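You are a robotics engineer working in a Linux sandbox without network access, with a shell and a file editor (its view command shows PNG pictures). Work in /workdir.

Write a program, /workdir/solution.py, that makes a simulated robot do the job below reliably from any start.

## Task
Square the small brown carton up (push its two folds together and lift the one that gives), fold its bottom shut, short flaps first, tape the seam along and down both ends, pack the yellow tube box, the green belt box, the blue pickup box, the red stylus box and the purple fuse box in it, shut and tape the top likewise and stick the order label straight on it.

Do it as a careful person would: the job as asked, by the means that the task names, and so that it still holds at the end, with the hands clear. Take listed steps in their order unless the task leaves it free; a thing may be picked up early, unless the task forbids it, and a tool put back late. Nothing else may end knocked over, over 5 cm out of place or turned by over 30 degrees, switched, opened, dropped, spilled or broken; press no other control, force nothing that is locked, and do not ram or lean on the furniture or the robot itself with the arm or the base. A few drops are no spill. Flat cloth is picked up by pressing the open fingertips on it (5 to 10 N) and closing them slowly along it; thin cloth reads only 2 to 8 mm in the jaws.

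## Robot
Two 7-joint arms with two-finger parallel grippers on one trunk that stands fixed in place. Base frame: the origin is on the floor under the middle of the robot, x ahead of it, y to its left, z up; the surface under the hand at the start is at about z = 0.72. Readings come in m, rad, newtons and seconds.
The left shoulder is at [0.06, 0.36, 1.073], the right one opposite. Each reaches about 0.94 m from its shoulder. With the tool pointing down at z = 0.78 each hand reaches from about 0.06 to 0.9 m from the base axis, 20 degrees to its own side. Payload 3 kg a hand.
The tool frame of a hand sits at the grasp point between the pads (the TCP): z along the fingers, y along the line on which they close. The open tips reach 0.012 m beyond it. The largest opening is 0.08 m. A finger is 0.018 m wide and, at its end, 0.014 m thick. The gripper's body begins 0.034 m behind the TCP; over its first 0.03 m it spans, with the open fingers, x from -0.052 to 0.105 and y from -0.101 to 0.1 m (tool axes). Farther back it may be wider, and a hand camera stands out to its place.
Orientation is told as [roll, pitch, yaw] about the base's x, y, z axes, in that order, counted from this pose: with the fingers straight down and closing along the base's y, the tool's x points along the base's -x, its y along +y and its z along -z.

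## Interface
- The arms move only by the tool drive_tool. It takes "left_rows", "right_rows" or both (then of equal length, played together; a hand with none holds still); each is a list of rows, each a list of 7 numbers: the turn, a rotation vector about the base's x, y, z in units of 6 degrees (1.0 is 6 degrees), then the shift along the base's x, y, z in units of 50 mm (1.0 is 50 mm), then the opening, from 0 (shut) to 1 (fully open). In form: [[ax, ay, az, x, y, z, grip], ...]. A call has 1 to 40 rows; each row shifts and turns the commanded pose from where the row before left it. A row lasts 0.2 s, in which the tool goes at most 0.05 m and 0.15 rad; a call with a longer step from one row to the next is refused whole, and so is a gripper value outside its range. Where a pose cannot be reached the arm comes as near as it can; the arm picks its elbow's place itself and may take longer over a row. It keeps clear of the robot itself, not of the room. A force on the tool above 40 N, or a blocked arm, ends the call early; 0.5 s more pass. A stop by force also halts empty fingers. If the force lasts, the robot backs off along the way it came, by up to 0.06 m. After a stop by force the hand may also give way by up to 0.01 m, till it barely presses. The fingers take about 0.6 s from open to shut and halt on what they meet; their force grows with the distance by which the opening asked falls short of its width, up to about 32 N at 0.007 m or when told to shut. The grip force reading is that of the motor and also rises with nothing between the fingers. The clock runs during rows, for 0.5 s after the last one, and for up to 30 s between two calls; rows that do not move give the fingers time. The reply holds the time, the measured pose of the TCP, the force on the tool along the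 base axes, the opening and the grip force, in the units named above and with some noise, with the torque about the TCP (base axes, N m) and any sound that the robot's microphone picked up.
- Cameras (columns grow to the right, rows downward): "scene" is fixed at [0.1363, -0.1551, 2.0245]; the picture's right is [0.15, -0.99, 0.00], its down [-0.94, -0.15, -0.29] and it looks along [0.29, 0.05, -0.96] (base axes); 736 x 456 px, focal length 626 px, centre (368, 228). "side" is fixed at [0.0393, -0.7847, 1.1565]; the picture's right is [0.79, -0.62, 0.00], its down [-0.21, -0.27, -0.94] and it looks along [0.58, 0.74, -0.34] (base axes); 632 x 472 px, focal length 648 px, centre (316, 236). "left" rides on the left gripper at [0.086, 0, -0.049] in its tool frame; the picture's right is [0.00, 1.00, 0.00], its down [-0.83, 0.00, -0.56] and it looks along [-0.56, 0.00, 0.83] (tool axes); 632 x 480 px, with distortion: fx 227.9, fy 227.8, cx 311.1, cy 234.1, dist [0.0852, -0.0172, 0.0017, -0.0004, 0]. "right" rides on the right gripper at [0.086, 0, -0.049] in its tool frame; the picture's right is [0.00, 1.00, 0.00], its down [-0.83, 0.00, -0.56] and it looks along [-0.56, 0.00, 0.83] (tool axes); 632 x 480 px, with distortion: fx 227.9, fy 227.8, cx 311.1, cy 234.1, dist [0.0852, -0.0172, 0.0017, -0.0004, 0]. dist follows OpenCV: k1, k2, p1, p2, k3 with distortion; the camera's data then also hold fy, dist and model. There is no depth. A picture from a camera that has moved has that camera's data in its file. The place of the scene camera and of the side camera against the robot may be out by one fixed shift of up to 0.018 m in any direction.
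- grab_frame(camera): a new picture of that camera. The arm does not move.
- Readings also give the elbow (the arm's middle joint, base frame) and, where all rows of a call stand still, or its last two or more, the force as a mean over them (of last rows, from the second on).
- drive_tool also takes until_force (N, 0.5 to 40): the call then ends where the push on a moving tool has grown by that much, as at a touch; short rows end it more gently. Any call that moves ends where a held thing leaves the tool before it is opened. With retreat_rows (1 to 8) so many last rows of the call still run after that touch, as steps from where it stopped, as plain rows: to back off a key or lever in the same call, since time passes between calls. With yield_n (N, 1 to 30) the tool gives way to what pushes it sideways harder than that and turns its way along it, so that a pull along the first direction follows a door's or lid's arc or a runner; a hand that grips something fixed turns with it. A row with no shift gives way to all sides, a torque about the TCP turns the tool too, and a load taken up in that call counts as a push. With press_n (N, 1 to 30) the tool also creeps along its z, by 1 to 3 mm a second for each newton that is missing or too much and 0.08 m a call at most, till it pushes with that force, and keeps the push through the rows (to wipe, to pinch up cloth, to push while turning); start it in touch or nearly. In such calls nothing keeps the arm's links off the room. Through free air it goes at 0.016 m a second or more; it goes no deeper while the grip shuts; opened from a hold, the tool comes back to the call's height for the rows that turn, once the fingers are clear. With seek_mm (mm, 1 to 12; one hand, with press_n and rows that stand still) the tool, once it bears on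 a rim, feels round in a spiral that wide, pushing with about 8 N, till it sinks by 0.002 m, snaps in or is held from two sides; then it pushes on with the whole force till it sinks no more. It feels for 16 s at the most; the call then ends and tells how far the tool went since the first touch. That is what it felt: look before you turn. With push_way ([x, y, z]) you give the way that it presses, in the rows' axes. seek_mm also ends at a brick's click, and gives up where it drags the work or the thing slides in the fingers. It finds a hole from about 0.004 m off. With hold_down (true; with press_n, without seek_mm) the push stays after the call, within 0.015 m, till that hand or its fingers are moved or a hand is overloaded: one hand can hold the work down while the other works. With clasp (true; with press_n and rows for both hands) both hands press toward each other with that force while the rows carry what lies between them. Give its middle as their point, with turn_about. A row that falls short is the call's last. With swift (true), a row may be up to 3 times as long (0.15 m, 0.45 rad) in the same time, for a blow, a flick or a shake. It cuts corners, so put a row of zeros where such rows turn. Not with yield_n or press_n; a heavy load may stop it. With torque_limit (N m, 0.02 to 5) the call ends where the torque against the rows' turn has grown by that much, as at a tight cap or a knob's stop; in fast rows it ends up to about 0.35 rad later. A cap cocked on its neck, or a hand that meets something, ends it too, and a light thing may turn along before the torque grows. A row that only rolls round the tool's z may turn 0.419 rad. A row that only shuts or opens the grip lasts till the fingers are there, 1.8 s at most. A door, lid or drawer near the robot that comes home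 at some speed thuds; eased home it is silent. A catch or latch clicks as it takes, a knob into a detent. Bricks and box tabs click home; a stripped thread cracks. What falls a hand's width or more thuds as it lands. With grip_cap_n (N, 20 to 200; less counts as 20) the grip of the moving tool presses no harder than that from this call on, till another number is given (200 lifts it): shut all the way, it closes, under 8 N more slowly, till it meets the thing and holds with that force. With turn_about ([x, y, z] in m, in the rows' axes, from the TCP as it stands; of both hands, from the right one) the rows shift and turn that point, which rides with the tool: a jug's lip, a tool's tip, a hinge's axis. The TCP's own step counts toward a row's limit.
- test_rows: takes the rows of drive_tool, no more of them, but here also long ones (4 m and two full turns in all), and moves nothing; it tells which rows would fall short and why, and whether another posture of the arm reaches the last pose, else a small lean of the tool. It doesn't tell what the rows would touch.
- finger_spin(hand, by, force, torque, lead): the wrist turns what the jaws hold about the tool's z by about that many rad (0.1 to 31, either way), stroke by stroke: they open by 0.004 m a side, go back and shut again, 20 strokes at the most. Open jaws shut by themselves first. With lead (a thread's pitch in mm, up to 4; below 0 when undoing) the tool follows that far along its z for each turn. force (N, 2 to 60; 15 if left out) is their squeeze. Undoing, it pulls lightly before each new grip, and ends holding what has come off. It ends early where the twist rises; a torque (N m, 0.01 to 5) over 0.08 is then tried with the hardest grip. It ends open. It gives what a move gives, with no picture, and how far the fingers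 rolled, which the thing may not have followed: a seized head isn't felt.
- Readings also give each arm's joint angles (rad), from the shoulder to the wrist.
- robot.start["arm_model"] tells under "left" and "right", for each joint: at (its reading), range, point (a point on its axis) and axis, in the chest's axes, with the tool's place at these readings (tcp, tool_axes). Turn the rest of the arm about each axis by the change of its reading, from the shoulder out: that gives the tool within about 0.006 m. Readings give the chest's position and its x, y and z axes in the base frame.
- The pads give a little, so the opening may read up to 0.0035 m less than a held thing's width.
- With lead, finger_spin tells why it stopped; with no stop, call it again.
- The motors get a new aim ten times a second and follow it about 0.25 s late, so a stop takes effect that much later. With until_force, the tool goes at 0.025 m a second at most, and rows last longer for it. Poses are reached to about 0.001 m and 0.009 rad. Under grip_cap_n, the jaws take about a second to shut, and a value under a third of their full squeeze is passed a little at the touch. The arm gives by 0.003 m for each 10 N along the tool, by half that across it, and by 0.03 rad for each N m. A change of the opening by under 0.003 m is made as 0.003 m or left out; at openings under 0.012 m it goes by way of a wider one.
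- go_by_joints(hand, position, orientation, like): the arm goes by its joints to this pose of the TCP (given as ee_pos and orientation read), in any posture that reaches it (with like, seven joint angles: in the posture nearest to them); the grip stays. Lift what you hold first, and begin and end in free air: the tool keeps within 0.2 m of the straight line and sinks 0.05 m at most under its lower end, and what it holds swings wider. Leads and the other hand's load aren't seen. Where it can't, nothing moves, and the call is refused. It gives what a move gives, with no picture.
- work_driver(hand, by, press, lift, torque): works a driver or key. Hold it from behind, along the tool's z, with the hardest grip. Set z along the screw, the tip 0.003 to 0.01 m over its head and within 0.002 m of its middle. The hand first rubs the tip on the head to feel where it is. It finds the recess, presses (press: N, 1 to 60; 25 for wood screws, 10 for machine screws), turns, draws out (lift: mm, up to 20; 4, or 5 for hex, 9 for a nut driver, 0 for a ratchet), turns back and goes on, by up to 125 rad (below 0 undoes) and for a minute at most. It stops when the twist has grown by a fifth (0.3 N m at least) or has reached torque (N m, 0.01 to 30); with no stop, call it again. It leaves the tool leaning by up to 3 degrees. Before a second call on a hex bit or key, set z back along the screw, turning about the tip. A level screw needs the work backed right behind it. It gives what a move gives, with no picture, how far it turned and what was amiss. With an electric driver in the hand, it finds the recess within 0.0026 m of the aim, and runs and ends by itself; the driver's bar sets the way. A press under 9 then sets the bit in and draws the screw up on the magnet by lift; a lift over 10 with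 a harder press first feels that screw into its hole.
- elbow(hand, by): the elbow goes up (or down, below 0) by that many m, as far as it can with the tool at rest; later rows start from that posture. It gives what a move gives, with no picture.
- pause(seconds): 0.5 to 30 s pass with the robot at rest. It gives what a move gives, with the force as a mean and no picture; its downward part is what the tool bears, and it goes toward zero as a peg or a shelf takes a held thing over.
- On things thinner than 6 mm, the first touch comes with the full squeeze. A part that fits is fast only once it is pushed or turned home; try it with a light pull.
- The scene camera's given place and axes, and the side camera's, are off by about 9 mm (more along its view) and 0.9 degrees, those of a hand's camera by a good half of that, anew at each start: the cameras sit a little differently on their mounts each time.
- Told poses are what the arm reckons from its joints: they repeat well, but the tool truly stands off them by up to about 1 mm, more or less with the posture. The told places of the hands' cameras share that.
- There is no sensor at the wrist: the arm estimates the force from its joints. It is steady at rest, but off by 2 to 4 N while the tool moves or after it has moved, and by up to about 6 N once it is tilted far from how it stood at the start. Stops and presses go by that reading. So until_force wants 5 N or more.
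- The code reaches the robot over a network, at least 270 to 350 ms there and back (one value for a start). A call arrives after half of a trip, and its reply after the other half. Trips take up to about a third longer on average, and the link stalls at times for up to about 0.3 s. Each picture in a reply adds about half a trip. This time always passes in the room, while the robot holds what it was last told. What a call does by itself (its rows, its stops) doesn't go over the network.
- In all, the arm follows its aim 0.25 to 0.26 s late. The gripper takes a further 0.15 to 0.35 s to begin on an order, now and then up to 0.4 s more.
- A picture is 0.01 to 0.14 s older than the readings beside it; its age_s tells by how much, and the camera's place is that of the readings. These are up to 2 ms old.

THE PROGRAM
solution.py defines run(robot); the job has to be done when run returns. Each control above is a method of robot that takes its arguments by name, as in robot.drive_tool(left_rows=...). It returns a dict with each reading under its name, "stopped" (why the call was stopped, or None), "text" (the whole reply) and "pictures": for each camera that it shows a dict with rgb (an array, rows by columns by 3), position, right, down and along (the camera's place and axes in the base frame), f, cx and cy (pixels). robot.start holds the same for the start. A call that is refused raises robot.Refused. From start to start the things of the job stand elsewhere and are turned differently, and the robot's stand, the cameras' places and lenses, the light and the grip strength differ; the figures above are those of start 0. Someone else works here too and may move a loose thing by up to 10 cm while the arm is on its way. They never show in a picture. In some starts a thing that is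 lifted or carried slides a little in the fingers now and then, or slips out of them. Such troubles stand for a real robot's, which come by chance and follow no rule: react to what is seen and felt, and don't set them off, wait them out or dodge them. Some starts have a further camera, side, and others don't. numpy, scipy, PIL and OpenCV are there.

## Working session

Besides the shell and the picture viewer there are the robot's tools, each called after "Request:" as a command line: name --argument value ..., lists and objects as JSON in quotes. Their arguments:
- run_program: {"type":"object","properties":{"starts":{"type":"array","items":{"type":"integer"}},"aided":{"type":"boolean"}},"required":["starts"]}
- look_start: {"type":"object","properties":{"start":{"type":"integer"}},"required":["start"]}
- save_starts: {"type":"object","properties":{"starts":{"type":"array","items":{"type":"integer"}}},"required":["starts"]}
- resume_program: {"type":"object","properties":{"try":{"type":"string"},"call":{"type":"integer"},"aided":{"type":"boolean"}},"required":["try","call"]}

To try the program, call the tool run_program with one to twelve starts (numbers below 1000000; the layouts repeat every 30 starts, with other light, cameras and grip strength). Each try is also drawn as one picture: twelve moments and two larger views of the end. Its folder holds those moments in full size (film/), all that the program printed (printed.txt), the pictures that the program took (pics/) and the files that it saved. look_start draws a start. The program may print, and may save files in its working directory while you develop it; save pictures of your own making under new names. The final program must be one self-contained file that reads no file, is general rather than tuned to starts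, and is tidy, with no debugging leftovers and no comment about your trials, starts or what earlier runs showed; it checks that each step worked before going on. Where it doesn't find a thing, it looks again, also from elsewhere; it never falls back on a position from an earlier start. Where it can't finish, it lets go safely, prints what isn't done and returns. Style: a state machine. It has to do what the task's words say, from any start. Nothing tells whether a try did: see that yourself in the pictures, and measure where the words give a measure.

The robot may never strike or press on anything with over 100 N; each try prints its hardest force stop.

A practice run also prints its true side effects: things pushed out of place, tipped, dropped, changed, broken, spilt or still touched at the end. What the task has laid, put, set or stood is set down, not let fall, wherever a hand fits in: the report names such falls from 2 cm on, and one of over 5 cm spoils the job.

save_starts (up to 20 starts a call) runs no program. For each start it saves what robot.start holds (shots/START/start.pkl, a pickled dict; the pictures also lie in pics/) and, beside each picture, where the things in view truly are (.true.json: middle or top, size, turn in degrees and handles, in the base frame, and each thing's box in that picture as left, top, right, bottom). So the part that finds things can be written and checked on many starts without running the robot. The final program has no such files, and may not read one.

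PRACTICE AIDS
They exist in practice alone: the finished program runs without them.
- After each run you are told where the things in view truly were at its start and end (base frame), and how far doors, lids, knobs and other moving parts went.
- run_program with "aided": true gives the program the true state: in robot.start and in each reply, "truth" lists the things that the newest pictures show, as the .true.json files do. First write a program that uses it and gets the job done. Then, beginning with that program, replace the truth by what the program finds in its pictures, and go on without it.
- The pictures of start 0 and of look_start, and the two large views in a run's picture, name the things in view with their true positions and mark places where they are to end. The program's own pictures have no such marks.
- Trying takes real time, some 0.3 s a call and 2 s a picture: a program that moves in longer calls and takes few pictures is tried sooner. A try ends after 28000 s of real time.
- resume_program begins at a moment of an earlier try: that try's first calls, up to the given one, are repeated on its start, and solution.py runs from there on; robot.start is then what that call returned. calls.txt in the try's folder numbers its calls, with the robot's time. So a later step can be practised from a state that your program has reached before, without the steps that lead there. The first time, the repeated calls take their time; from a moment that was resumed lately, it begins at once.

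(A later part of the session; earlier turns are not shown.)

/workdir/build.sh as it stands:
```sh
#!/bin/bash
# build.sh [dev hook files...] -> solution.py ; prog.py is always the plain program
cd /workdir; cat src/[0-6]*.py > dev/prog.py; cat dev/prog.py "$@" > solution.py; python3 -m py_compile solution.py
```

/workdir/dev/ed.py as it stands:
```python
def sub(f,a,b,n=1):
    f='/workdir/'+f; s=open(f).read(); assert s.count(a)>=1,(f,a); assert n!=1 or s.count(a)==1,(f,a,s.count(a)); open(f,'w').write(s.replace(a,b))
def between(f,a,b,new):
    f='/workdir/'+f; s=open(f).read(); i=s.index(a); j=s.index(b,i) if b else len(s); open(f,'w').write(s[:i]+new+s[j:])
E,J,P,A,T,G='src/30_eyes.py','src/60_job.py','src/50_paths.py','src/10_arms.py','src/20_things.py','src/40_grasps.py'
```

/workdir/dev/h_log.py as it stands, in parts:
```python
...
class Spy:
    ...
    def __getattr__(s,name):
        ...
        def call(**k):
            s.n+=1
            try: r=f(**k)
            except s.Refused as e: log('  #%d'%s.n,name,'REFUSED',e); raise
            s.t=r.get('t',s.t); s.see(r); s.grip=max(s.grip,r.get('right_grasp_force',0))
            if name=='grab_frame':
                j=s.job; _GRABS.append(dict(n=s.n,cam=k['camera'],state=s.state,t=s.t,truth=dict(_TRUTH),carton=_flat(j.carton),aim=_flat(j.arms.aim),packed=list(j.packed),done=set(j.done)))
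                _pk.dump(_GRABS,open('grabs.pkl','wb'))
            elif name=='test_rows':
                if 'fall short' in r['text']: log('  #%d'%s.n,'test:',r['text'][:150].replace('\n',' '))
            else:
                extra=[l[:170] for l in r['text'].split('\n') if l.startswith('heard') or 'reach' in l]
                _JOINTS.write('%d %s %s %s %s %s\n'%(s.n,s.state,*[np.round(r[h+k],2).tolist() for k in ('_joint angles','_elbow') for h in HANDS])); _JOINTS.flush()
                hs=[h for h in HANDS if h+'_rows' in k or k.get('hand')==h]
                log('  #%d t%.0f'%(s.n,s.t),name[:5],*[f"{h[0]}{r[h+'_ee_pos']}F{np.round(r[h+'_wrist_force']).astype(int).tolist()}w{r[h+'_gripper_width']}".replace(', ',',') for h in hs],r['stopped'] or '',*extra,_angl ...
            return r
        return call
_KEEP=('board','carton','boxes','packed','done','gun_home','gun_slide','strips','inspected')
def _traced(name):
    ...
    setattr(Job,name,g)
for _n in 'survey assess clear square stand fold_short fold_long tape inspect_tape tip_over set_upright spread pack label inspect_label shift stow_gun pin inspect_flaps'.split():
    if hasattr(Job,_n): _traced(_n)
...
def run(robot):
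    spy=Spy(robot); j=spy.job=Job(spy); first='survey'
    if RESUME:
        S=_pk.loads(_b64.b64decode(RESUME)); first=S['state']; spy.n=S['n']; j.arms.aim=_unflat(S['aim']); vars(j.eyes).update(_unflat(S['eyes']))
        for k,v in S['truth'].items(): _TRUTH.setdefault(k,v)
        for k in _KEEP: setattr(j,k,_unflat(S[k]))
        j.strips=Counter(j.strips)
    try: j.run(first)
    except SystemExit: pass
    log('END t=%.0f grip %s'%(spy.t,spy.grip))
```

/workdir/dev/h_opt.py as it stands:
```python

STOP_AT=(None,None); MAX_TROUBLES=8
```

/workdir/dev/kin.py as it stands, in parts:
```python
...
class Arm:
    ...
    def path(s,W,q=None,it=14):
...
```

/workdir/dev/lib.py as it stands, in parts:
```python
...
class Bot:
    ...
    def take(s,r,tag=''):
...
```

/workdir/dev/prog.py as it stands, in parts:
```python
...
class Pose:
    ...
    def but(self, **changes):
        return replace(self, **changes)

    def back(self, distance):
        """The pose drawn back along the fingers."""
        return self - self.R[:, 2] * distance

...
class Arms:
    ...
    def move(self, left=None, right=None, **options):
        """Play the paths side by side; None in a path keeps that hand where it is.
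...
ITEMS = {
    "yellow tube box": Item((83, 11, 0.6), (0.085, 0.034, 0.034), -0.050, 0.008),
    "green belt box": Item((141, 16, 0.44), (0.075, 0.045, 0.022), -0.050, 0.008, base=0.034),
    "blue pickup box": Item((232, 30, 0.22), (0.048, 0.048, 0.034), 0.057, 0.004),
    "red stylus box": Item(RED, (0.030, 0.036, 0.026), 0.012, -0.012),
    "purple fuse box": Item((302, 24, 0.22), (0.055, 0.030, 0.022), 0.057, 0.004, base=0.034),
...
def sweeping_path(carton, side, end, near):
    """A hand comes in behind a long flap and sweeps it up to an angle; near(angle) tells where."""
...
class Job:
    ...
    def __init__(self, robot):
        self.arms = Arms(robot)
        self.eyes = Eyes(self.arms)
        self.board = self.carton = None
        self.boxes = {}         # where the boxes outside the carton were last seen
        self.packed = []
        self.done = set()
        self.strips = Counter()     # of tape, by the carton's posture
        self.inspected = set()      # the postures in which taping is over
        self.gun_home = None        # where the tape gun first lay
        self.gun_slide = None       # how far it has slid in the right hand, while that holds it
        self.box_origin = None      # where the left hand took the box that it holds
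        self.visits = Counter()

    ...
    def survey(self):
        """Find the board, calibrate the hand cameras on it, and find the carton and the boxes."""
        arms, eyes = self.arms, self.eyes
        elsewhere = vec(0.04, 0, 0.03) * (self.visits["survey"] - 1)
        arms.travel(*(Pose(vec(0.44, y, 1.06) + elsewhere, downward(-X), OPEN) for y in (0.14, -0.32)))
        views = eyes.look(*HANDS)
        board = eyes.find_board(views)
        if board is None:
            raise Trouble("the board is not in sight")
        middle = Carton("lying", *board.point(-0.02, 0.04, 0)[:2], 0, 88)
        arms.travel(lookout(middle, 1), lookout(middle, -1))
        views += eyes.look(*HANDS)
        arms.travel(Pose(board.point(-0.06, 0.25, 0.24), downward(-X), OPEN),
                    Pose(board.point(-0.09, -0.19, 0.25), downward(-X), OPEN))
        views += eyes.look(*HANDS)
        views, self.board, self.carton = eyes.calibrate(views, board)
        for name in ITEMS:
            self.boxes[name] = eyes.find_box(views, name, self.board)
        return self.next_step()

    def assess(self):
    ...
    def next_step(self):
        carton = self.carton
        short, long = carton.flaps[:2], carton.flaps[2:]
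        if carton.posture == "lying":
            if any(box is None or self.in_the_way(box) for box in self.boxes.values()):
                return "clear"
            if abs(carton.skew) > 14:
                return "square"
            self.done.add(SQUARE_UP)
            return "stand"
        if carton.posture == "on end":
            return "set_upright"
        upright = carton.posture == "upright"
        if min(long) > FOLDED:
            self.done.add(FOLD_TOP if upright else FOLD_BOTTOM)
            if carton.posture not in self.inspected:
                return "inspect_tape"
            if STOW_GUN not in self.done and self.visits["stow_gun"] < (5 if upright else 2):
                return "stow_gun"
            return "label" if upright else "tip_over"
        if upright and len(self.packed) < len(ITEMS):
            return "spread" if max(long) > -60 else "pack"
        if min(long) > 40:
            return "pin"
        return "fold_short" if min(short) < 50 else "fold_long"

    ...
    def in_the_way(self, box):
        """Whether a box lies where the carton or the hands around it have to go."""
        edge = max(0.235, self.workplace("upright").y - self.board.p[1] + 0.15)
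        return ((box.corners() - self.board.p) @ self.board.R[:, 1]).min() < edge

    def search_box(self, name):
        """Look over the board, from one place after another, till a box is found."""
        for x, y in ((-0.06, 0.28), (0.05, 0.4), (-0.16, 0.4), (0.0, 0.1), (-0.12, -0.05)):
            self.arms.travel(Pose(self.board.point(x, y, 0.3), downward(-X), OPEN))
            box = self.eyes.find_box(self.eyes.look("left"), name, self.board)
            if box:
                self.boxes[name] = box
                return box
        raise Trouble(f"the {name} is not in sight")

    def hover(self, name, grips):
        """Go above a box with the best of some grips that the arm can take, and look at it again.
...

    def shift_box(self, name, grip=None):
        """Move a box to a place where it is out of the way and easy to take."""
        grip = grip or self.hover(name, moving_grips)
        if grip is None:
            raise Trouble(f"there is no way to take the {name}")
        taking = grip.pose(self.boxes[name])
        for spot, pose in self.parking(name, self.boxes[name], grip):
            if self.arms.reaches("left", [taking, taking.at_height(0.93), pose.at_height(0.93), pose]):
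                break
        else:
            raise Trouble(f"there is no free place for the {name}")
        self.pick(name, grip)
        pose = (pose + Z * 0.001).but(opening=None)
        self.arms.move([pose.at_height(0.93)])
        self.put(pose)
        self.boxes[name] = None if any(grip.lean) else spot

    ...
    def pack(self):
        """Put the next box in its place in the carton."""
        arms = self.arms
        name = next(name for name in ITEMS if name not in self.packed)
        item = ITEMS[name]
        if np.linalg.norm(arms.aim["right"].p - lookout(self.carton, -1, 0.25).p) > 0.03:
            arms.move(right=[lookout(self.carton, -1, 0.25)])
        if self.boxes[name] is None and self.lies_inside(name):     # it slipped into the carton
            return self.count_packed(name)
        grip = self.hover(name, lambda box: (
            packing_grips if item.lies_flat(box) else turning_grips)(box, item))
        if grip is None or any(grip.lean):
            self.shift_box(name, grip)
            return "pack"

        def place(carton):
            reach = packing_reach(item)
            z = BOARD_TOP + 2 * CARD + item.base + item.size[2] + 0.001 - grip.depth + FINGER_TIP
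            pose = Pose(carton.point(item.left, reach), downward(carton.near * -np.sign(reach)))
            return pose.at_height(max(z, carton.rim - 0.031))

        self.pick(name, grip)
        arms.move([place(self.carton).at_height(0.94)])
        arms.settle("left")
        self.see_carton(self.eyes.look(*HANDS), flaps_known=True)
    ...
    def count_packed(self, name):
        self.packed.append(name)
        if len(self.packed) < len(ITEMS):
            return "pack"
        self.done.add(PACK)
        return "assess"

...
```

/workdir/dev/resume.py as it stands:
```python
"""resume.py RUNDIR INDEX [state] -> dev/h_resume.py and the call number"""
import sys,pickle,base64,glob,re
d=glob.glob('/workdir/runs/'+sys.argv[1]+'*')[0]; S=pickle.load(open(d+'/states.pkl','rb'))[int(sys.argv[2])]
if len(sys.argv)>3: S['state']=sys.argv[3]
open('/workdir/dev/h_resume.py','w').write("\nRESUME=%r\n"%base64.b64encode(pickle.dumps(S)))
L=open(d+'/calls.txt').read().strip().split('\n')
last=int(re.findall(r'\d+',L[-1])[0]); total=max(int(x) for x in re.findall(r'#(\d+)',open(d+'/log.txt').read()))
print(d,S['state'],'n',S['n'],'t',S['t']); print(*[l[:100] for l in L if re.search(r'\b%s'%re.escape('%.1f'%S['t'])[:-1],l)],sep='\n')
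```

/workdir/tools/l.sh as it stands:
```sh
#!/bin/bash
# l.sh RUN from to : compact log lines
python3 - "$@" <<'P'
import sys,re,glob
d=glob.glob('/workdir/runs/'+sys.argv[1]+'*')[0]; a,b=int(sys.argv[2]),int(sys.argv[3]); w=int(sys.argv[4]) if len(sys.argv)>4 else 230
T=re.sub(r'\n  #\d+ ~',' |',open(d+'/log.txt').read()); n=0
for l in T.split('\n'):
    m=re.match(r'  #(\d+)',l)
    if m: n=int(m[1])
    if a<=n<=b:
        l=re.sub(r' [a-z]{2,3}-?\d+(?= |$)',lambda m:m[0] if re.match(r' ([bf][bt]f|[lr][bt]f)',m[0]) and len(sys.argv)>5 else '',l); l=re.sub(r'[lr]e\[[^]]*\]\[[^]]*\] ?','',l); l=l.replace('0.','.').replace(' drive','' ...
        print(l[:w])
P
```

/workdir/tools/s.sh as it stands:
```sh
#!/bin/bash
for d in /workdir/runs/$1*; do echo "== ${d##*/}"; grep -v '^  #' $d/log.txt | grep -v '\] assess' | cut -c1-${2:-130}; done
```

```bash
cd /workdir; cp -r src src_084; cat > /tmp/e.py <<'EOF'
exec(open('dev/ed.py').read())
sub(J,'''            if any(box is None or self.in_the_way(box) for box in self.boxes.values()):
                return "clear"
''','''            if self.crowded():
                return "clear"
''')
sub(J,'''            return "spread" if max(long) > -60 else "pack"
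''','''            return "pack" if max(long) < -60 else "clear" if self.crowded() else "spread"
''')
sub(J,'''    def search_box(self, name):
''','''    def crowded(self):
        """Whether a box that is still to be packed is in the way, or may be."""
        return any(box is None or self.in_the_way(box) for box in self.boxes.values())

    def search_box(self, name):
''')
sub(J,'''        for name in ITEMS:
            if self.in_the_way(self.boxes[name] or self.search_box(name)):
                self.shift_box(name)
''','''        for name, box in list(self.boxes.items()):
            if self.in_the_way(box or self.search_box(name)):
                self.shift_box(name, self.hover(name, moving_grips))
''')
sub(J,'''    def shift_box(self, name, grip=None):
        """Move a box to a place where it is out of the way and easy to take."""
        grip = grip or self.hover(name, moving_grips)
''','''    def shift_box(self, name, grip):
        """Move the box under the hand to a place where it is out of the way and easy to take."""
''')
sub(J,'''        if grip is None or any(grip.lean):
            self.shift_box(name, grip)
''','''        if grip is None or any(grip.lean):
            grip = grip or self.hover(name, moving_grips)
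            if grip is None and self.in_the_way(self.boxes[name]):
                return "raise_flaps"
            self.shift_box(name, grip)
''')
sub(J,'''        name = next(name for name in ITEMS if name not in self.packed)
''','''        name = next(iter(self.boxes))
''')
sub(J,'''        self.packed.append(name)
        if len(self.packed) < len(ITEMS):
            return "pack"
''','''        del self.boxes[name]
        if self.boxes:
            return "pack"
''')
sub(J,'''        if upright and len(self.packed) < len(ITEMS):
''','''        if upright and self.boxes:
''')
sub(J,'''        self.boxes = {}         # where the boxes outside the carton were last seen
        self.packed = []
''','''        self.boxes = dict.fromkeys(ITEMS)   # those still to be packed, as last seen
''')
sub(J,'''    # Tape

''','''    def raise_flaps(self):
        """Sweep the spread flaps up again, to get at a box that has come to lie under one."""
        carton = self.carton
        paths = (sweeping_path(carton, side, 45, lambda angle: np.interp(angle, [-70, -20], [0.05, 0]))
                 for side in (1, -1))
        self.arms.move(*(path + [path[-1].but(wait=3.0), path[-1].back(0.12)] for path in paths))
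        self.carton = replace(carton, flaps=carton.flaps[:2] + (-15, -15))
        return "assess"

    # Tape

''')
sub('dev/h_log.py',"shift stow_gun","raise_flaps stow_gun")
sub('dev/h_log.py',"packed=list(j.packed)","packed=[n for n in ITEMS if n not in j.boxes]")
sub('dev/h_log.py',"'boxes','packed','done'","'boxes','done'")
sub('dev/h_log.py',"        j.strips=Counter(j.strips)\n","        j.strips=Counter(j.strips)\n        for n in S.get('packed',[]): j.boxes.pop(n,None)\n")
EOF
python3 /tmp/e.py; grep -n "packed" src/*.py; cat dev/mock.py; python3 dev/resume.py 082_start74 25; tools/s.sh 082_start74 150 | tail -30
```

```text
src/20_things.py:88:    size: tuple         # along the seam, across it and upward when packed
src/40_grasps.py:96:    """The grips with which a box can be tipped over on to the face on which it is packed."""
src/60_job.py:18:        self.boxes = dict.fromkeys(ITEMS)   # those still to be packed, as last seen
src/60_job.py:44:            print("The carton is packed, taped and labelled.")
src/60_job.py:502:        """Whether a box that is still to be packed is in the way, or may be."""
src/60_job.py:621:            return self.count_packed(name)
src/60_job.py:646:        return self.count_packed(name)
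src/60_job.py:656:    def count_packed(self, name):
"""Dry run of the state machine with a kinematic mock robot and mock eyes; optional random faults."""
import sys,random,os,pickle; os.chdir('/tmp')
exec(open('/workdir/dev/prog.py').read())
class Mock:
    class Refused(Exception): pass
    def __init__(s,rate):
        s.P={'left':[vec(.6,.17,1.04),downward(-X),0.08],'right':[vec(.56,-.24,.97),downward(-X),0.08]}; s.rate=rate; s.t=0; s.n=0; s.start=s.reply()
    def reply(s,stopped=None):
        r={'stopped':stopped,'text':'heard: rip\nevery row is in reach','t':s.t}; s.n+=1
        for h,(p,R,w) in s.P.items():
            if w<0.001:
                fr=sys._getframe(); names=[]
                while fr: names.append(fr.f_code.co_name); L=fr.f_locals if fr.f_code.co_name=='pick' else locals().get('L'); fr=fr.f_back
                w=0.022 if h=='right' else L['grip'].width(L['box']) if 'pick' in names else 0.0032
            r.update({h+'_ee_pos':p.tolist(),h+'_orientation':Rotation.from_matrix(R@downward(-X).T).as_euler('xyz').tolist(),h+'_gripper_width':w,h+'_grasp_force':0,h+'_wrist_force':[0,0,0],h+'_ft_torque':[0,0,0],h+'_joint angles':[0,0,0,2,0,1,0]})
        return r
    def drive_tool(s,**k):
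        for h in HANDS:
            for row in k.get(h+'_rows',[]):
                assert np.linalg.norm(row[3:6])<=1.0001 and np.linalg.norm(row[:3])*6<=8.6,row
                p,R,w=s.P[h]; s.P[h]=[p+vec(*row[3:6])*.05,turn(np.radians(vec(*row[:3])*6))@R,row[6]*.08]
        s.t+=0.85+0.2*max(len(k.get(h+'_rows',[])) for h in HANDS)
        return s.reply('the held thing left the tool' if random.random()<s.rate else None)
    def test_rows(s,**k): return s.reply()
    def pause(s,**k): return s.reply()
    def go_by_joints(s,hand,position,orientation,like=None):
        s.P[hand][:2]=vec(*position),Rotation.from_euler('xyz',orientation).as_matrix()@downward(-X); return s.reply()
B=level_frame(0.56,-0.1,0)
class Eyes:
    def __init__(s,arms): s.arms=arms; s.box={n:Block(B.point(x,y,ITEMS[n].size[2]/2),rot(Z,90),vec(*ITEMS[n].size)) for n,(x,y) in zip(ITEMS,[(.125,.305),(.045,.305),(-.04,.35),(-.04,.2),(-.12,.305)])}
    def ok(s): return random.random()>s.arms.robot.rate*3
    def look(s,*h): s.arms.robot.t+=0.5*len(h); return []
    def find_board(s,v): return B
    def calibrate(s,v,b): return v,B,Carton('lying',*B.point(-.025,.05,0)[:2],0,88)
    def find_carton(s,v,e,b,*a): return e if s.ok() else None
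    def find_box(s,v,n,b,e=None):
        if e is not None: s.box[n]=e
        return s.box[n] if s.ok() else None
    def find_gun(s,v,b,*a): return Block(B.point(.03,-.319,.044),np.eye(3)) if s.ok() else None
    def find_gun_slide(s): return np.zeros(3) if s.ok() else None
    def find_label(s,v,b): return B.part((.063,-.208,.075),LABEL_SIZE) if s.ok() else None
    def taped(s,*a): return s.ok()
    labelled=shows_inside=taped
if __name__=='__main__':
    for seed in range(int(sys.argv[1])):
        random.seed(seed); r=Mock(0.02*(seed>0)); j=Job(r)
        if seed: import io,contextlib; o=io.StringIO(); c=contextlib.redirect_stdout(o); c.__enter__()
        j.run('survey')
        if seed: c.__exit__(None,None,None); print(seed,o.getvalue().count('\n'),o.getvalue().split('\n')[-3:][:2])
        else: print(r.t,r.n,dict(j.visits))
/workdir/runs/082_start74 pack n 179 t 441.2
177 441.2 s go_by_joints
178 441.6 s grab_frame
  see find_box [1.0] 0s ('purple', [39.1, 15.6, 74.1], 'yaw90', 'tilt0', 'h0.022', [0.6, 0.9, 0.0], -90.0, 0)
  TROUBLE the purple fuse box is not between the fingers
  see find_carton [0.72] 1s ('upright', 'upright', [-0.4, -0.1], [-0.4, 0.8], [2, 1, -86, -83], [0, 1, -84, -83])
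[25] pack t=441 upright 0.457 -0.066 y118.6 s-2 [  2   1 -86 -83]
  see shows_inside [] 0s False
  see shows_inside [] 0s False
  see find_box [0.87, 0.87, 0.87] 0s ('purple', [41.8, 7.1, 74.1], 'yaw90', 'tilt0', 'h0.022', [2.1, 0.7, 0.0], -89.0, 0)
  TROUBLE there is no way to take the purple fuse box
  see find_carton [0.72] 1s ('upright', 'upright', [-0.7, -0.2], [-0.3, 0.9], [2, 1, -85, -82], [0, 1, -84, -83])
[27] pack t=468 upright 0.457 -0.066 y118.7 s-2 [  2   1 -85 -82]
  TROUBLE there is no way to take the purple fuse box
  see find_carton [0.72] 1s ('upright', 'upright', [-0.5, -0.1], [-0.4, 0.9], [2, 0, -85, -82], [0, 1, -84, -83])
[29] pack t=481 upright 0.457 -0.066 y118.6 s-2 [  2   0 -85 -82]
  TROUBLE there is no way to take the purple fuse box
  see find_carton [0.72] 1s ('upright', 'upright', [-0.5, -0.1], [-0.3, 1.0], [2, 1, -85, -83], [0, 1, -84, -83])
[31] pack t=495 upright 0.457 -0.066 y118.7 s-2 [  2   1 -85 -83]
  TROUBLE there is no way to take the purple fuse box
  see find_carton [0.73] 1s ('upright', 'upright', [-0.4, -0.1], [-0.4, 0.7], [2, 1, -85, -83], [0, 1, -84, -83])
[33] pack t=508 upright 0.457 -0.066 y118.6 s-2 [  2   1 -85 -83]
  TROUBLE there is no way to take the purple fuse box
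  see find_carton [0.72] 1s ('upright', 'upright', [-0.4, -0.0], [-0.4, 0.9], [2, 1, -85, -83], [0, 1, -84, -83])
[35] pack t=523 upright 0.457 -0.066 y118.6 s-2 [  2   1 -85 -83]
  TROUBLE there is no way to take the purple fuse box
  see find_carton [0.72] 1s ('upright', 'upright', [-0.7, -0.1], [-0.4, 1.0], [2, 1, -85, -82], [0, 1, -84, -83])
[37] pack t=536 upright 0.457 -0.066 y118.6 s-2 [  2   1 -85 -82]
  TROUBLE there is no way to take the purple fuse box
  see find_carton [0.72] 1s ('upright', 'upright', [-0.5, -0.1], [-0.3, 1.0], [2, 1, -86, -82], [0, 1, -84, -83])
[39] pack t=550 upright 0.457 -0.066 y118.7 s-2 [  2   1 -86 -82]
  TROUBLE there is no way to take the purple fuse box
END t=554 grip 23.6
```

```bash
cd /workdir; sed -n 172,184p runs/082_start74/calls.txt; python3 dev/resume.py 082_start74 27; ./build.sh dev/h_log.py dev/h_cmp.py dev/h_opt.py dev/h_resume.py; export OMP_NUM_THREADS=1; python3 dev/mock.py 2; sed -n 186,206p runs/082_start74/calls.txt
```

```text
172 428.5 s drive_tool
173 431.3 s drive_tool
174 434.9 s drive_tool
175 436.2 s drive_tool
176 438.0 s drive_tool
177 441.2 s go_by_joints
178 441.6 s grab_frame
179 442.1 s grab_frame
180 444.7 s drive_tool
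181 447.9 s drive_tool
182 448.3 s grab_frame
183 451.5 s drive_tool
184 452.7 s go_by_joints
/workdir/runs/082_start74 pack n 192 t 467.8
190 467.8 s drive_tool
The carton is packed, taped and labelled.
528.9 169 {'survey': 1, 'clear': 1, 'assess': 8, 'square': 1, 'stand': 1, 'fold_short': 2, 'fold_long': 2, 'inspect_flaps': 2, 'tape': 2, 'inspect_tape': 2, 'stow_gun': 2, 'tip_over': 1, 'set_upright': 1, 'spread': 1, 'pack': 5, 'label': 1, 'inspect_label': 1}
1 8 ["In 'tape': the held thing left the tool", 'The carton is packed, taped and labelled.']
186 455.8 s drive_tool
187 456.2 s grab_frame
188 464.1 s drive_tool
189 465.4 s drive_tool
190 467.8 s drive_tool
191 468.2 s grab_frame
192 468.7 s grab_frame
193 471.2 s drive_tool
194 478.4 s drive_tool
195 479.7 s drive_tool
196 481.1 s drive_tool
197 481.5 s grab_frame
198 482.0 s grab_frame
199 484.6 s drive_tool
200 491.8 s drive_tool
201 493.1 s drive_tool
202 494.7 s drive_tool
203 495.1 s grab_frame
204 495.6 s grab_frame
205 498.1 s drive_tool
206 505.2 s drive_tool<string>:300: UserWarning: Gimbal lock detected. Setting third angle to zero since it is not possible to uniquely determine all angles.
```

Request:
resume_program --try "082_start74" --call 190 --aided true

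```text
start 74: the program ran to its end; ended at 905 s after 168 calls; force stops 5, the hardest at 40 N; side effects: none; picture: runs/085_start74/film.png
truly, at the start (base frame, m): small brown carton middle [0.485, -0.032, 0.732], turned -90.0 degrees; yellow tube box middle [0.718, 0.145, 0.737], turned -92.0 degrees; small brown carton inside top [0.448, -0.033, 0.801], turned -90.0 degrees; green belt box middle [0.555, 0.155, 0.741], turned -90.0 degrees; blue pickup box middle [0.47, 0.2, 0.747], turned -90.0 degrees; red stylus box middle [0.386, 0.094, 0.743], turned -18.0 degrees; purple fuse box middle [0.39, 0.155, 0.741], turned -90.0 degrees; order label middle [0.573, -0.358, 0.805], turned -90.0 degrees; label feeder middle [0.611, -0.358, 0.767], turned -90.0 degrees; carton leaflet middle [0.783, -0.15, 0.853], turned -90.0 degrees; small brown carton back top flap middle [0.563, -0.167, 0.74], turned to 0.0 degrees (shut 90.0, open 0.0); small brown carton back wall middle [0.485, -0.167, 0.74], turned to 178.0 degrees (shut 90.0, open 0.0); packing job board middle [0.51, -0.15, 0.725], turned -90.0 degrees; small brown carton left top flap middle [0.559, 0.0, 0.738], turned to 0.0 degrees (shut 90.0, open 0.0); small brown carton back bottom flap middle [0.407, -0.167, 0.74], turned to 0.0 degrees (shut 90.0, open 0.0); small brown carton left wall middle [0.485, 0.0, 0.738], turned to 2.0 degrees (shut 90.0, open 0.0)
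truly, at the end (base frame, m): small brown carton middle [0.507, -0.054, 0.775], turned -146.0 degrees; yellow tube box middle [0.489, 0.062, 0.754], turned 33.0 degrees; small brown carton inside top [0.468, 0.003, 0.738], turned -146.0 degrees; green belt box middle [0.492, 0.065, 0.782], turned 31.0 degrees; blue pickup box middle [0.391, 0.003, 0.754], turned -146.0 degrees; red stylus box middle [0.43, 0.035, 0.746], turned -49.0 degrees; purple fuse box middle [0.42, -0.036, 0.752], turned -148.0 degrees; order label middle [0.574, -0.358, 0.805], turned -90.0 degrees; small brown carton back top flap middle [0.433, 0.042, 0.847], turned to 31.4 degrees (shut 90.0, open 0.0); small brown carton front top flap middle [0.496, -0.039, 0.847], turned to 31.9 degrees (shut 90.0, open 0.0); small brown carton back wall middle [0.423, 0.057, 0.775], turned to 92.7 degrees (shut 90.0, open 0.0); small brown carton right top flap middle [0.409, -0.035, 0.815], turned to 88.0 degrees (shut 90.0, open 0.0); small brown carton left top flap middle [0.522, 0.039, 0.815], turned to 88.0 degrees (shut 90.0, open 0.0); packing job board middle [0.51, -0.151, 0.725], turned -90.0 degrees; small brown carton right wall middle [0.381, -0.056, 0.775], turned to 87.3 degrees (shut 90.0, open 0.0); small brown carton left wall middle [0.549, 0.059, 0.775], turned to 87.3 degrees (shut 90.0, open 0.0)
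truly, parts that move: small brown carton back top flap turns from 90 (shut) to 0 (open) degrees: 0 at the start, -144.8 to 90.3 on the way, 31.4 at the end; small brown carton back wall turns from 90 (shut) to 0 (open) degrees: 178 at the start, 56 to 178 on the way, 92.7 at the end; small brown carton left top flap turns from 90 (shut) to 0 (open) degrees: 0 at the start, 0 to 95.7 on the way, 88 at the end; small brown carton back bottom flap turns from 90 (shut) to 0 (open) degrees: 0 at the start, -1.5 to 90.3 on the way, 90 at the end; small brown carton left wall turns from 90 (shut) to 0 (open) degrees: 2 at the start, 2 to 124 on the way, 87.3 at the end; small brown carton left bottom flap turns from 90 (shut) to 0 (open) degrees: 0 at the start, 0 to 90.7 on the way, 89.7 at the end; small brown carton front bottom flap turns from 90 (shut) to 0 (open) degrees: 0 at the start, 0 to 90.4 on the way, 90 at the end; small brown carton front top flap turns from 90 (shut) to 0 (open) degrees: 0 at the start, -144.2 to 90.4 on the way, 31.9 at the end
In 'raise_flaps': stopped in row 26 (left hand): the force on the tool passed its limit at 40 N (the readings are from after the stop); the commanded pose is now the measured one
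In 'fold_long': stopped in row 11 (right hand): the force on the tool passed its limit at 40 N (the readings are from after the stop); the commanded pose is now the measured one
In 'fold_long': stopped in row 11 (right hand): the force on the tool passed its limit at 40 N (the readings are from after the stop); the commanded pose is now the measured one
In 'fold_long': stopped in row 11 (right hand): the force on the tool passed its limit at 40 N (the readings are from after the stop); the commanded pose is now the measured one
In 'fold_long': stopped in row 11 (right hand): the force on the tool passed its limit at 40 N (the readings are from after the stop); the commanded pose is now the measured one
In 'tape': stopped in row 4 (right hand): the arm was blocked; the commanded pose is now the measured one
In 'tape': stopped in row 4 (right hand): the arm was blocked; the commanded pose is now the measured one
In 'tape': stopped in row 7 (right hand): the arm was blocked; the commanded pose is now the measured one
Giving up: 'fold_long' did not succeed.
Not done: tape its top; put the tape gun back; stick the label on.
```

```bash
cd /workdir; tools/s.sh 085 140; tools/l.sh 085 192 215 220
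```

```text
== 085_start74
[0] pack t=468 upright 0.457 -0.066 y118.7 s-2 [  2   1 -85 -82]
[1] raise_flaps t=469 upright 0.457 -0.066 y118.7 s-2 [  2   1 -85 -82]
  TROUBLE stopped in row 26 (left hand): the force on the tool passed its limit at 40 N (the readings are from after the stop); the commande
  see find_carton [0.14, 0.13, 0.13, 0.29, 0.18, 0.46, 0.27, 0.87] 5s ('upright', 'upright', [-0.1, 0.5], [0.0, -0.1], [-1, 2, 11, -60], [-1
[3] clear t=490 upright 0.515 -0.044 y118.0 s-3 [ -1   2  11 -60]
  see find_box [1.0] 0s ('purple', [41.7, 7.1, 74.1], 'yaw91', 'tilt0', 'h0.022', [1.0, 0.6, 0.0], -89.0, 0)
  see find_carton [0.75] 1s ('upright', 'upright', [1.3, 1.5], [0.3, 0.1], [-2, 3, 12, -60], [-1, 1, 10, -60])
[5] spread t=526 upright 0.516 -0.043 y118.3 s-3 [ -2   3  12 -60]
  see find_carton [0.79] 1s ('upright', 'upright', [-0.1, 0.1], [0.1, 0.8], [0, 1, -85, -86], [-1, 1, -84, -85])
[7] pack t=541 upright 0.514 -0.044 y118.1 s-2 [  0   1 -85 -86]
  see find_box [1.0] 0s ('purple', [41.0, 16.1, 74.1], 'yaw91', 'tilt0', 'h0.022', [0.0, 1.4, 0.0], -89.0, 0)
  see find_carton [0.71] 0s ('upright', 'upright', [1.5, 0.3], [-0.8, 0.4], [-3, 2, -83, -86], [-1, 1, -84, -85])
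  see shows_inside [] 0s True
  see find_carton [0.82] 1s ('upright', 'upright', [0.0, 0.0], [0.2, 0.5], [0, 1, -86, -86], [-1, 1, -84, -85])
[9] fold_short t=570 upright 0.514 -0.045 y118.2 s-2 [  0   1 -86 -86]
  see find_carton [0.92] 1s ('upright', 'upright', [0.8, 0.5], [0.2, -0.3], [62, 58, -85, -86], [59, 59, -84, -85])
[11] fold_long t=592 upright 0.515 -0.044 y118.2 s-3 [ 62  58 -85 -86]
  TROUBLE stopped in row 11 (right hand): the force on the tool passed its limit at 40 N (the readings are from after the stop); the command
  see find_carton [0.93] 1s ('upright', 'upright', [0.9, 0.1], [0.2, -0.3], [63, 58, -86, -85], [59, 59, -84, -85])
[13] fold_long t=606 upright 0.515 -0.045 y118.2 s-3 [ 63  58 -86 -85]
  TROUBLE stopped in row 11 (right hand): the force on the tool passed its limit at 40 N (the readings are from after the stop); the command
  see find_carton [0.92] 1s ('upright', 'upright', [0.7, 0.5], [0.3, -0.4], [62, 58, -85, -86], [59, 59, -84, -85])
[15] fold_long t=620 upright 0.514 -0.044 y118.3 s-3 [ 62  58 -85 -86]
  TROUBLE stopped in row 11 (right hand): the force on the tool passed its limit at 40 N (the readings are from after the stop); the command
  see find_carton [0.91] 1s ('upright', 'upright', [0.4, 0.7], [0.2, -0.4], [62, 58, -85, -86], [59, 59, -84, -85])
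[17] fold_long t=633 upright 0.514 -0.044 y118.2 s-3 [ 62  58 -85 -86]
  TROUBLE stopped in row 11 (right hand): the force on the tool passed its limit at 40 N (the readings are from after the stop); the command
  see find_carton [0.9] 1s ('upright', 'upright', [0.9, 1.2], [-0.4, -0.4], [62, 58, -85, -86], [59, 59, -84, -85])
[19] fold_long t=650 upright 0.509 -0.047 y118.6 s-3 [ 62  58 -85 -86]
[20] inspect_flaps t=677 upright 0.509 -0.047 y118.6 s-3 [90 90 90 90]
  see find_carton [0.96] 1s ('upright', 'upright', [0.3, 1.8], [-0.6, -0.5], [89, 90, 89, 91], [90, 90, 90, 90])
[21] tape t=681 upright 0.503 -0.050 y119.4 s-3 [89 90 89 91]
  see find_gun [0.96, 0.97] 0s ([536.2, -465.6, 774.0], [0.0, -0.0, 0.4])
  see find_gun_sli [1.0] 0s [0.1, 0.0, 0.6]
  TROUBLE stopped in row 4 (right hand): the arm was blocked; the commanded pose is now the measured one
  see find_carton [0.81] 1s ('upright', 'upright', [0.2, 1.7], [-0.4, -0.6], [90, 90, 33, 33], [88, 88, 31, 32])
[23] fold_long t=736 upright 0.504 -0.051 y119.6 s-3 [90 90 33 33]
[24] inspect_flaps t=758 upright 0.504 -0.051 y119.6 s-3 [90 90 90 90]
  see find_carton [0.97] 1s ('upright', 'upright', [-0.5, 1.0], [-0.0, -0.5], [88, 90, 86, 92], [90, 90, 90, 90])
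[25] tape t=761 upright 0.487 -0.027 y123.0 s-3 [88 90 86 92]
  see find_gun [0.96, 0.96] 0s ([540.9, -465.5, 774.0], [-0.0, -0.0, 0.0])
  see find_gun_sli [1.0] 0s [0.3, 0.0, -2.0]
  TROUBLE stopped in row 4 (right hand): the arm was blocked; the commanded pose is now the measured one
  see find_carton [0.78] 1s ('upright', 'upright', [0.9, 1.8], [-0.6, -0.8], [90, 90, 33, 33], [88, 88, 31, 32])
[27] fold_long t=818 upright 0.488 -0.027 y122.4 s-3 [90 90 33 33]
[28] inspect_flaps t=839 upright 0.488 -0.027 y122.4 s-3 [90 90 90 90]
  see find_carton [0.94] 1s ('upright', 'upright', [-0.8, 0.6], [-0.4, -0.4], [90, 90, 87, 91], [90, 90, 90, 90])
[29] tape t=843 upright 0.465 0.002 y125.6 s-3 [90 90 87 91]
  see find_gun [0.96, 0.96] 0s ([540.5, -466.9, 774.0], [0.0, -0.0, 0.1])
  see find_gun_sli [1.0] 0s [0.0, 0.0, 0.7]
  TROUBLE stopped in row 7 (right hand): the arm was blocked; the commanded pose is now the measured one
  see find_carton [0.77] 1s ('upright', 'upright', [-0.7, 1.2], [0.3, -0.7], [90, 90, 33, 33], [88, 88, 31, 32])
END t=905 grip 23.6
 #193 t469 r[.5774,-.2848,1.021]F[0,2,1]w.0799 C[.494,-.125,.775]y-151t90 | G0
[1] raise_flaps t=469 upright .457 -.066 y118.7 s-2 [ 2  1 -85 -82]
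 #194 t481 l[.433,-.021,.8682]F[0,5,4]w.0275 r[.4823,-.1109,.8678]F[0,-1,0]w.0279 stopped in row 26 (left hand): the force on the tool passed its limit at 40 N (the readings are from after the stop); the commanded pose i
 TROUBLE stopped in row 26 (left hand): the force on the tool passed its limit at 40 N (the readings are from after the stop); the commanded pose is now the measured one
 #195 t485 l[.4171,.008,1.0581]F[-1,2,-1]w.0377 C[.536,-.079,.824]y-152t112 | G0
 #196 t488 r[.4979,-.1407,1.0601]F[-1,2,-2]w.0381 C[.55,-.104,.775]y-152t90 | G0
[2] assess t=488 upright .457 -.066 y118.7 s-2 [ 2  1 -85 -82]
 #197 t490 l[.3849,.0656,1.0207]F[2,2,-2]w.0799 r[.5288,-.1973,1.0199]F[-1,2,-1]w.0796 C[.55,-.104,.775]y-152t90 | G0
 see find_carton [.14, .13, .13, .29, .18, .46, .27, .87] 5s ('upright', 'upright', [-.1, .5], [.0, -.1], [-1, 2, 11, -60], [-1, 1, 10, -60])
[3] clear t=490 upright .515 -.044 y118.0 s-3 [ -1  2 11 -60]
 #200 t500 r[.655,-.3086,1.0206]F[-1,1,0]w.0796 C[.55,-.104,.775]y-152t90 | G0
 #202 t504 l[.4179,.0839,.8403]F[1,2,1]w.0479 C[.55,-.104,.775]y-152t90 | G0
 see find_box [1.0] 0s ('purple', [41.7, 7.1, 74.1], 'yaw91', 'tilt0', 'h.022', [1.0, .6, .0], -89.0, 0)
 #205 t507 l[.4173,.0834,.7797]F[2,0,1]w.0479 C[.55,-.104,.775]y-152t90 | G0
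 #206 t509 l[.4174,.0839,.75]F[0,0,-1]w.0479 C[.55,-.104,.775]y-152t90 | G0
 #207 t512 l[.4172,.0839,.7502]F[-1,1,0]w.0289 C[.55,-.104,.775]y-152t90 | G0
 #208 t514 l[.4163,.0842,.9303]F[1,1,-2]w.0289 C[.55,-.104,.775]y-152t90 | G0
 #209 t515 l[.41,.1744,.93]F[1,0,-1]w.0289 C[.55,-.104,.775]y-152t90 | G0
 #210 t517 l[.41,.1739,.7706]F[1,0,0]w.0289 C[.55,-.104,.775]y-152t90 | G0
 #211 t519 l[.4097,.1746,.7511]F[0,-2,0]w.0289 C[.55,-.104,.775]y-152t90 | G0
 #212 t522 l[.4096,.1746,.9595]F[2,0,-1]w.0391 C[.55,-.104,.775]y-152t90 | G0
[4] assess t=522 upright .515 -.044 y118.0 s-3 [ -1  2 11 -60]
 #213 t526 l[.4445,.0873,1.0198]F[0,0,0]w.0799 r[.5839,-.1764,1.0199]F[-1,0,0]w.0796 C[.55,-.104,.775]y-152t90 | G0
 see find_carton [.75] 1s ('upright', 'upright', [1.3, 1.5], [.3, .1], [-2, 3, 12, -60], [-1, 1, 10, -60])
[5] spread t=526 upright .516 -.043 y118.3 s-3 [ -2  3 12 -60]
```

View /workdir/runs/085_start74/film.png

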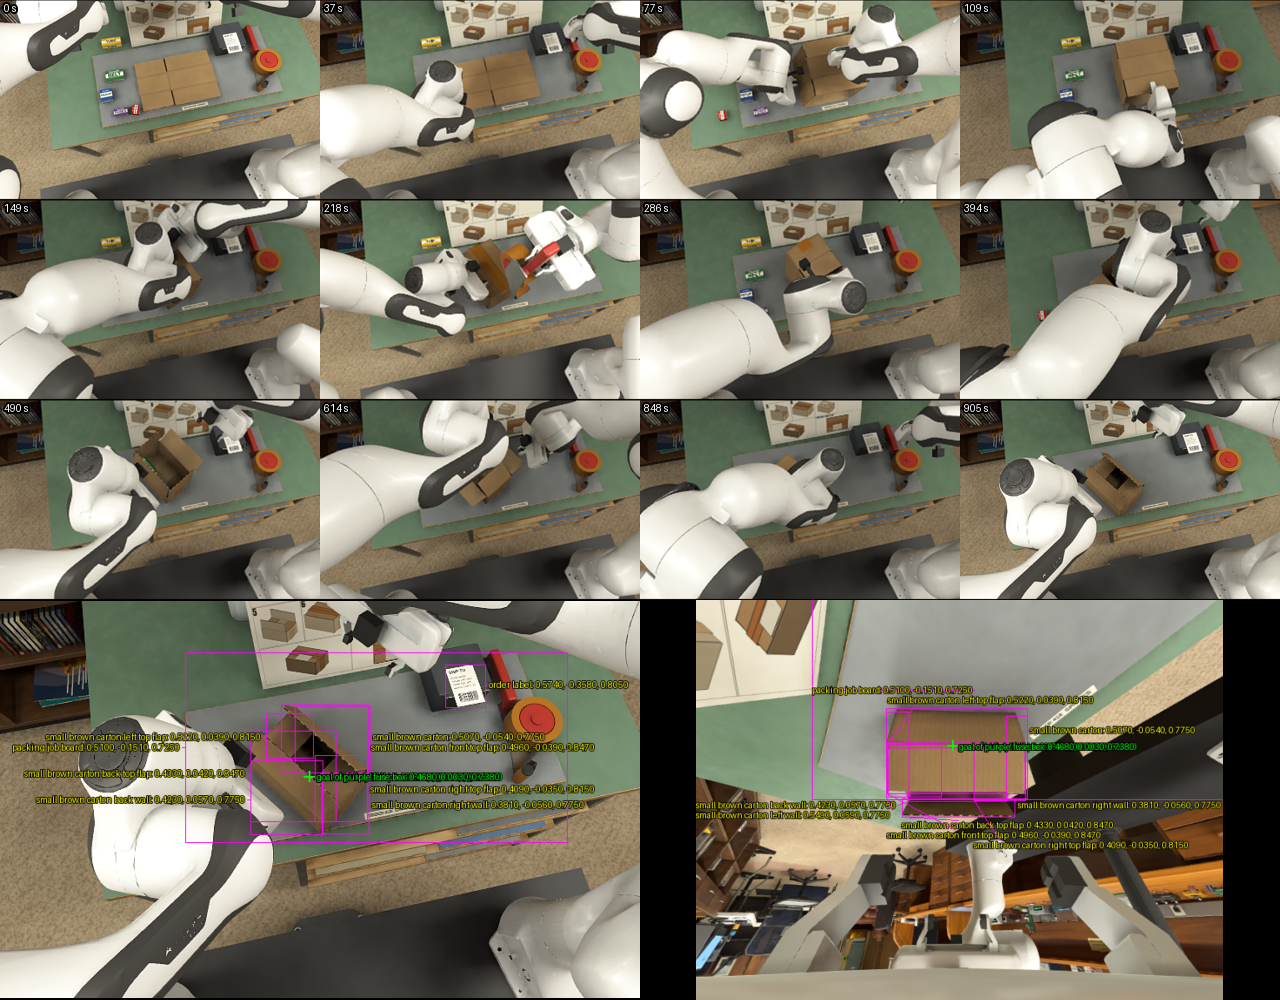

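```bash
cd /workdir; cat > /tmp/e.py <<'EOF'
exec(open('dev/ed.py').read())
sub(J,'''        paths = (sweeping_path(carton, side, 45, lambda angle: np.interp(angle, [-70, -20], [0.05, 0]))
                 for side in (1, -1))
''','''        paths = (sweeping_path(carton, side, 27, lambda angle: 0.04) for side in (1, -1))
''')
sub(J,"(-15, -15))","(-25, -25))")
EOF
python3 /tmp/e.py; ./build.sh dev/h_log.py dev/h_cmp.py dev/h_opt.py dev/h_resume.py
```

```text
(no output)
```

Request:
resume_program --try "082_start74" --call 190 --aided true

```text
start 74: the program ran to its end; ended at 779 s after 107 calls; force stops 0; side effects: none; picture: runs/086_start74/film.png
truly, at the start (base frame, m): small brown carton middle [0.485, -0.032, 0.732], turned -90.0 degrees; yellow tube box middle [0.718, 0.145, 0.737], turned -92.0 degrees; small brown carton inside top [0.448, -0.033, 0.801], turned -90.0 degrees; green belt box middle [0.555, 0.155, 0.741], turned -90.0 degrees; blue pickup box middle [0.47, 0.2, 0.747], turned -90.0 degrees; red stylus box middle [0.386, 0.094, 0.743], turned -18.0 degrees; purple fuse box middle [0.39, 0.155, 0.741], turned -90.0 degrees; order label middle [0.573, -0.358, 0.805], turned -90.0 degrees; label feeder middle [0.611, -0.358, 0.767], turned -90.0 degrees; carton leaflet middle [0.783, -0.15, 0.853], turned -90.0 degrees; small brown carton back top flap middle [0.563, -0.167, 0.74], turned to 0.0 degrees (shut 90.0, open 0.0); small brown carton back wall middle [0.485, -0.167, 0.74], turned to 178.0 degrees (shut 90.0, open 0.0); packing job board middle [0.51, -0.15, 0.725], turned -90.0 degrees; small brown carton left top flap middle [0.559, 0.0, 0.738], turned to 0.0 degrees (shut 90.0, open 0.0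); small brown carton back bottom flap middle [0.407, -0.167, 0.74], turned to 0.0 degrees (shut 90.0, open 0.0); small brown carton left wall middle [0.485, 0.0, 0.738], turned to 2.0 degrees (shut 90.0, open 0.0)
truly, at the end (base frame, m): small brown carton middle [0.508, -0.126, 0.775], turned -151.0 degrees; green belt box middle [0.503, -0.003, 0.782], turned 29.0 degrees; purple fuse box middle [0.426, -0.097, 0.752], turned -150.0 degrees; order label middle [0.453, -0.035, 0.82], turned -60.0 degrees; small brown carton front top flap middle [0.491, -0.096, 0.818], turned to 90.3 degrees (shut 90.0, open 0.0); small brown carton back top flap middle [0.452, -0.038, 0.818], turned to 90.3 degrees (shut 90.0, open 0.0); small brown carton back wall middle [0.435, -0.008, 0.775], turned to 92.7 degrees (shut 90.0, open 0.0); small brown carton left top flap middle [0.531, -0.035, 0.814], turned to 90.0 degrees (shut 90.0, open 0.0); small brown carton right top flap middle [0.412, -0.099, 0.814], turned to 90.0 degrees (shut 90.0, open 0.0); packing job board middle [0.51, -0.15, 0.725], turned -90.0 degrees; small brown carton left wall middle [0.56, -0.017, 0.775], turned to 87.3 degrees (shut 90.0, open 0.0); small brown carton right wall middle [0.382, -0.116, 0.775], turned to 87.3 degrees (shut 90.0, open 0.0); label feeder middle [0.611, -0.358, 0.767], turned -90.0 degrees; carton leaflet middle [0.792, -0.15, 0.853], turned -90.0 degrees; red tape gun middle [0.511, -0.482, 0.759], turned 180.0 degrees
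truly, parts that move: small brown carton back top flap turns from 90 (shut) to 0 (open) degrees: 0 at the start, -144.5 to 90.4 on the way, 90.3 at the end; small brown carton back wall turns from 90 (shut) to 0 (open) degrees: 178 at the start, 92.7 to 178 on the way, 92.7 at the end; small brown carton left top flap turns from 90 (shut) to 0 (open) degrees: 0 at the start, 0 to 90.9 on the way, 90 at the end; small brown carton back bottom flap turns from 90 (shut) to 0 (open) degrees: 0 at the start, 0 to 90.2 on the way, 90 at the end; small brown carton left wall turns from 90 (shut) to 0 (open) degrees: 2 at the start, 2 to 87.3 on the way, 87.3 at the end; small brown carton front top flap turns from 90 (shut) to 0 (open) degrees: -82.7 at the start, -144.3 to 90.4 on the way, 90.3 at the end; small brown carton right top flap turns from 90 (shut) to 0 (open) degrees: 0.2 at the start, 0.2 to 91.2 on the way, 90 at the end; small brown carton right wall turns from 90 (shut) to 0 (open) degrees: 87.3 at the start, 87.3 to 87.3 on the way, 87.3 at the end
The carton is packed, taped and labelled.
```

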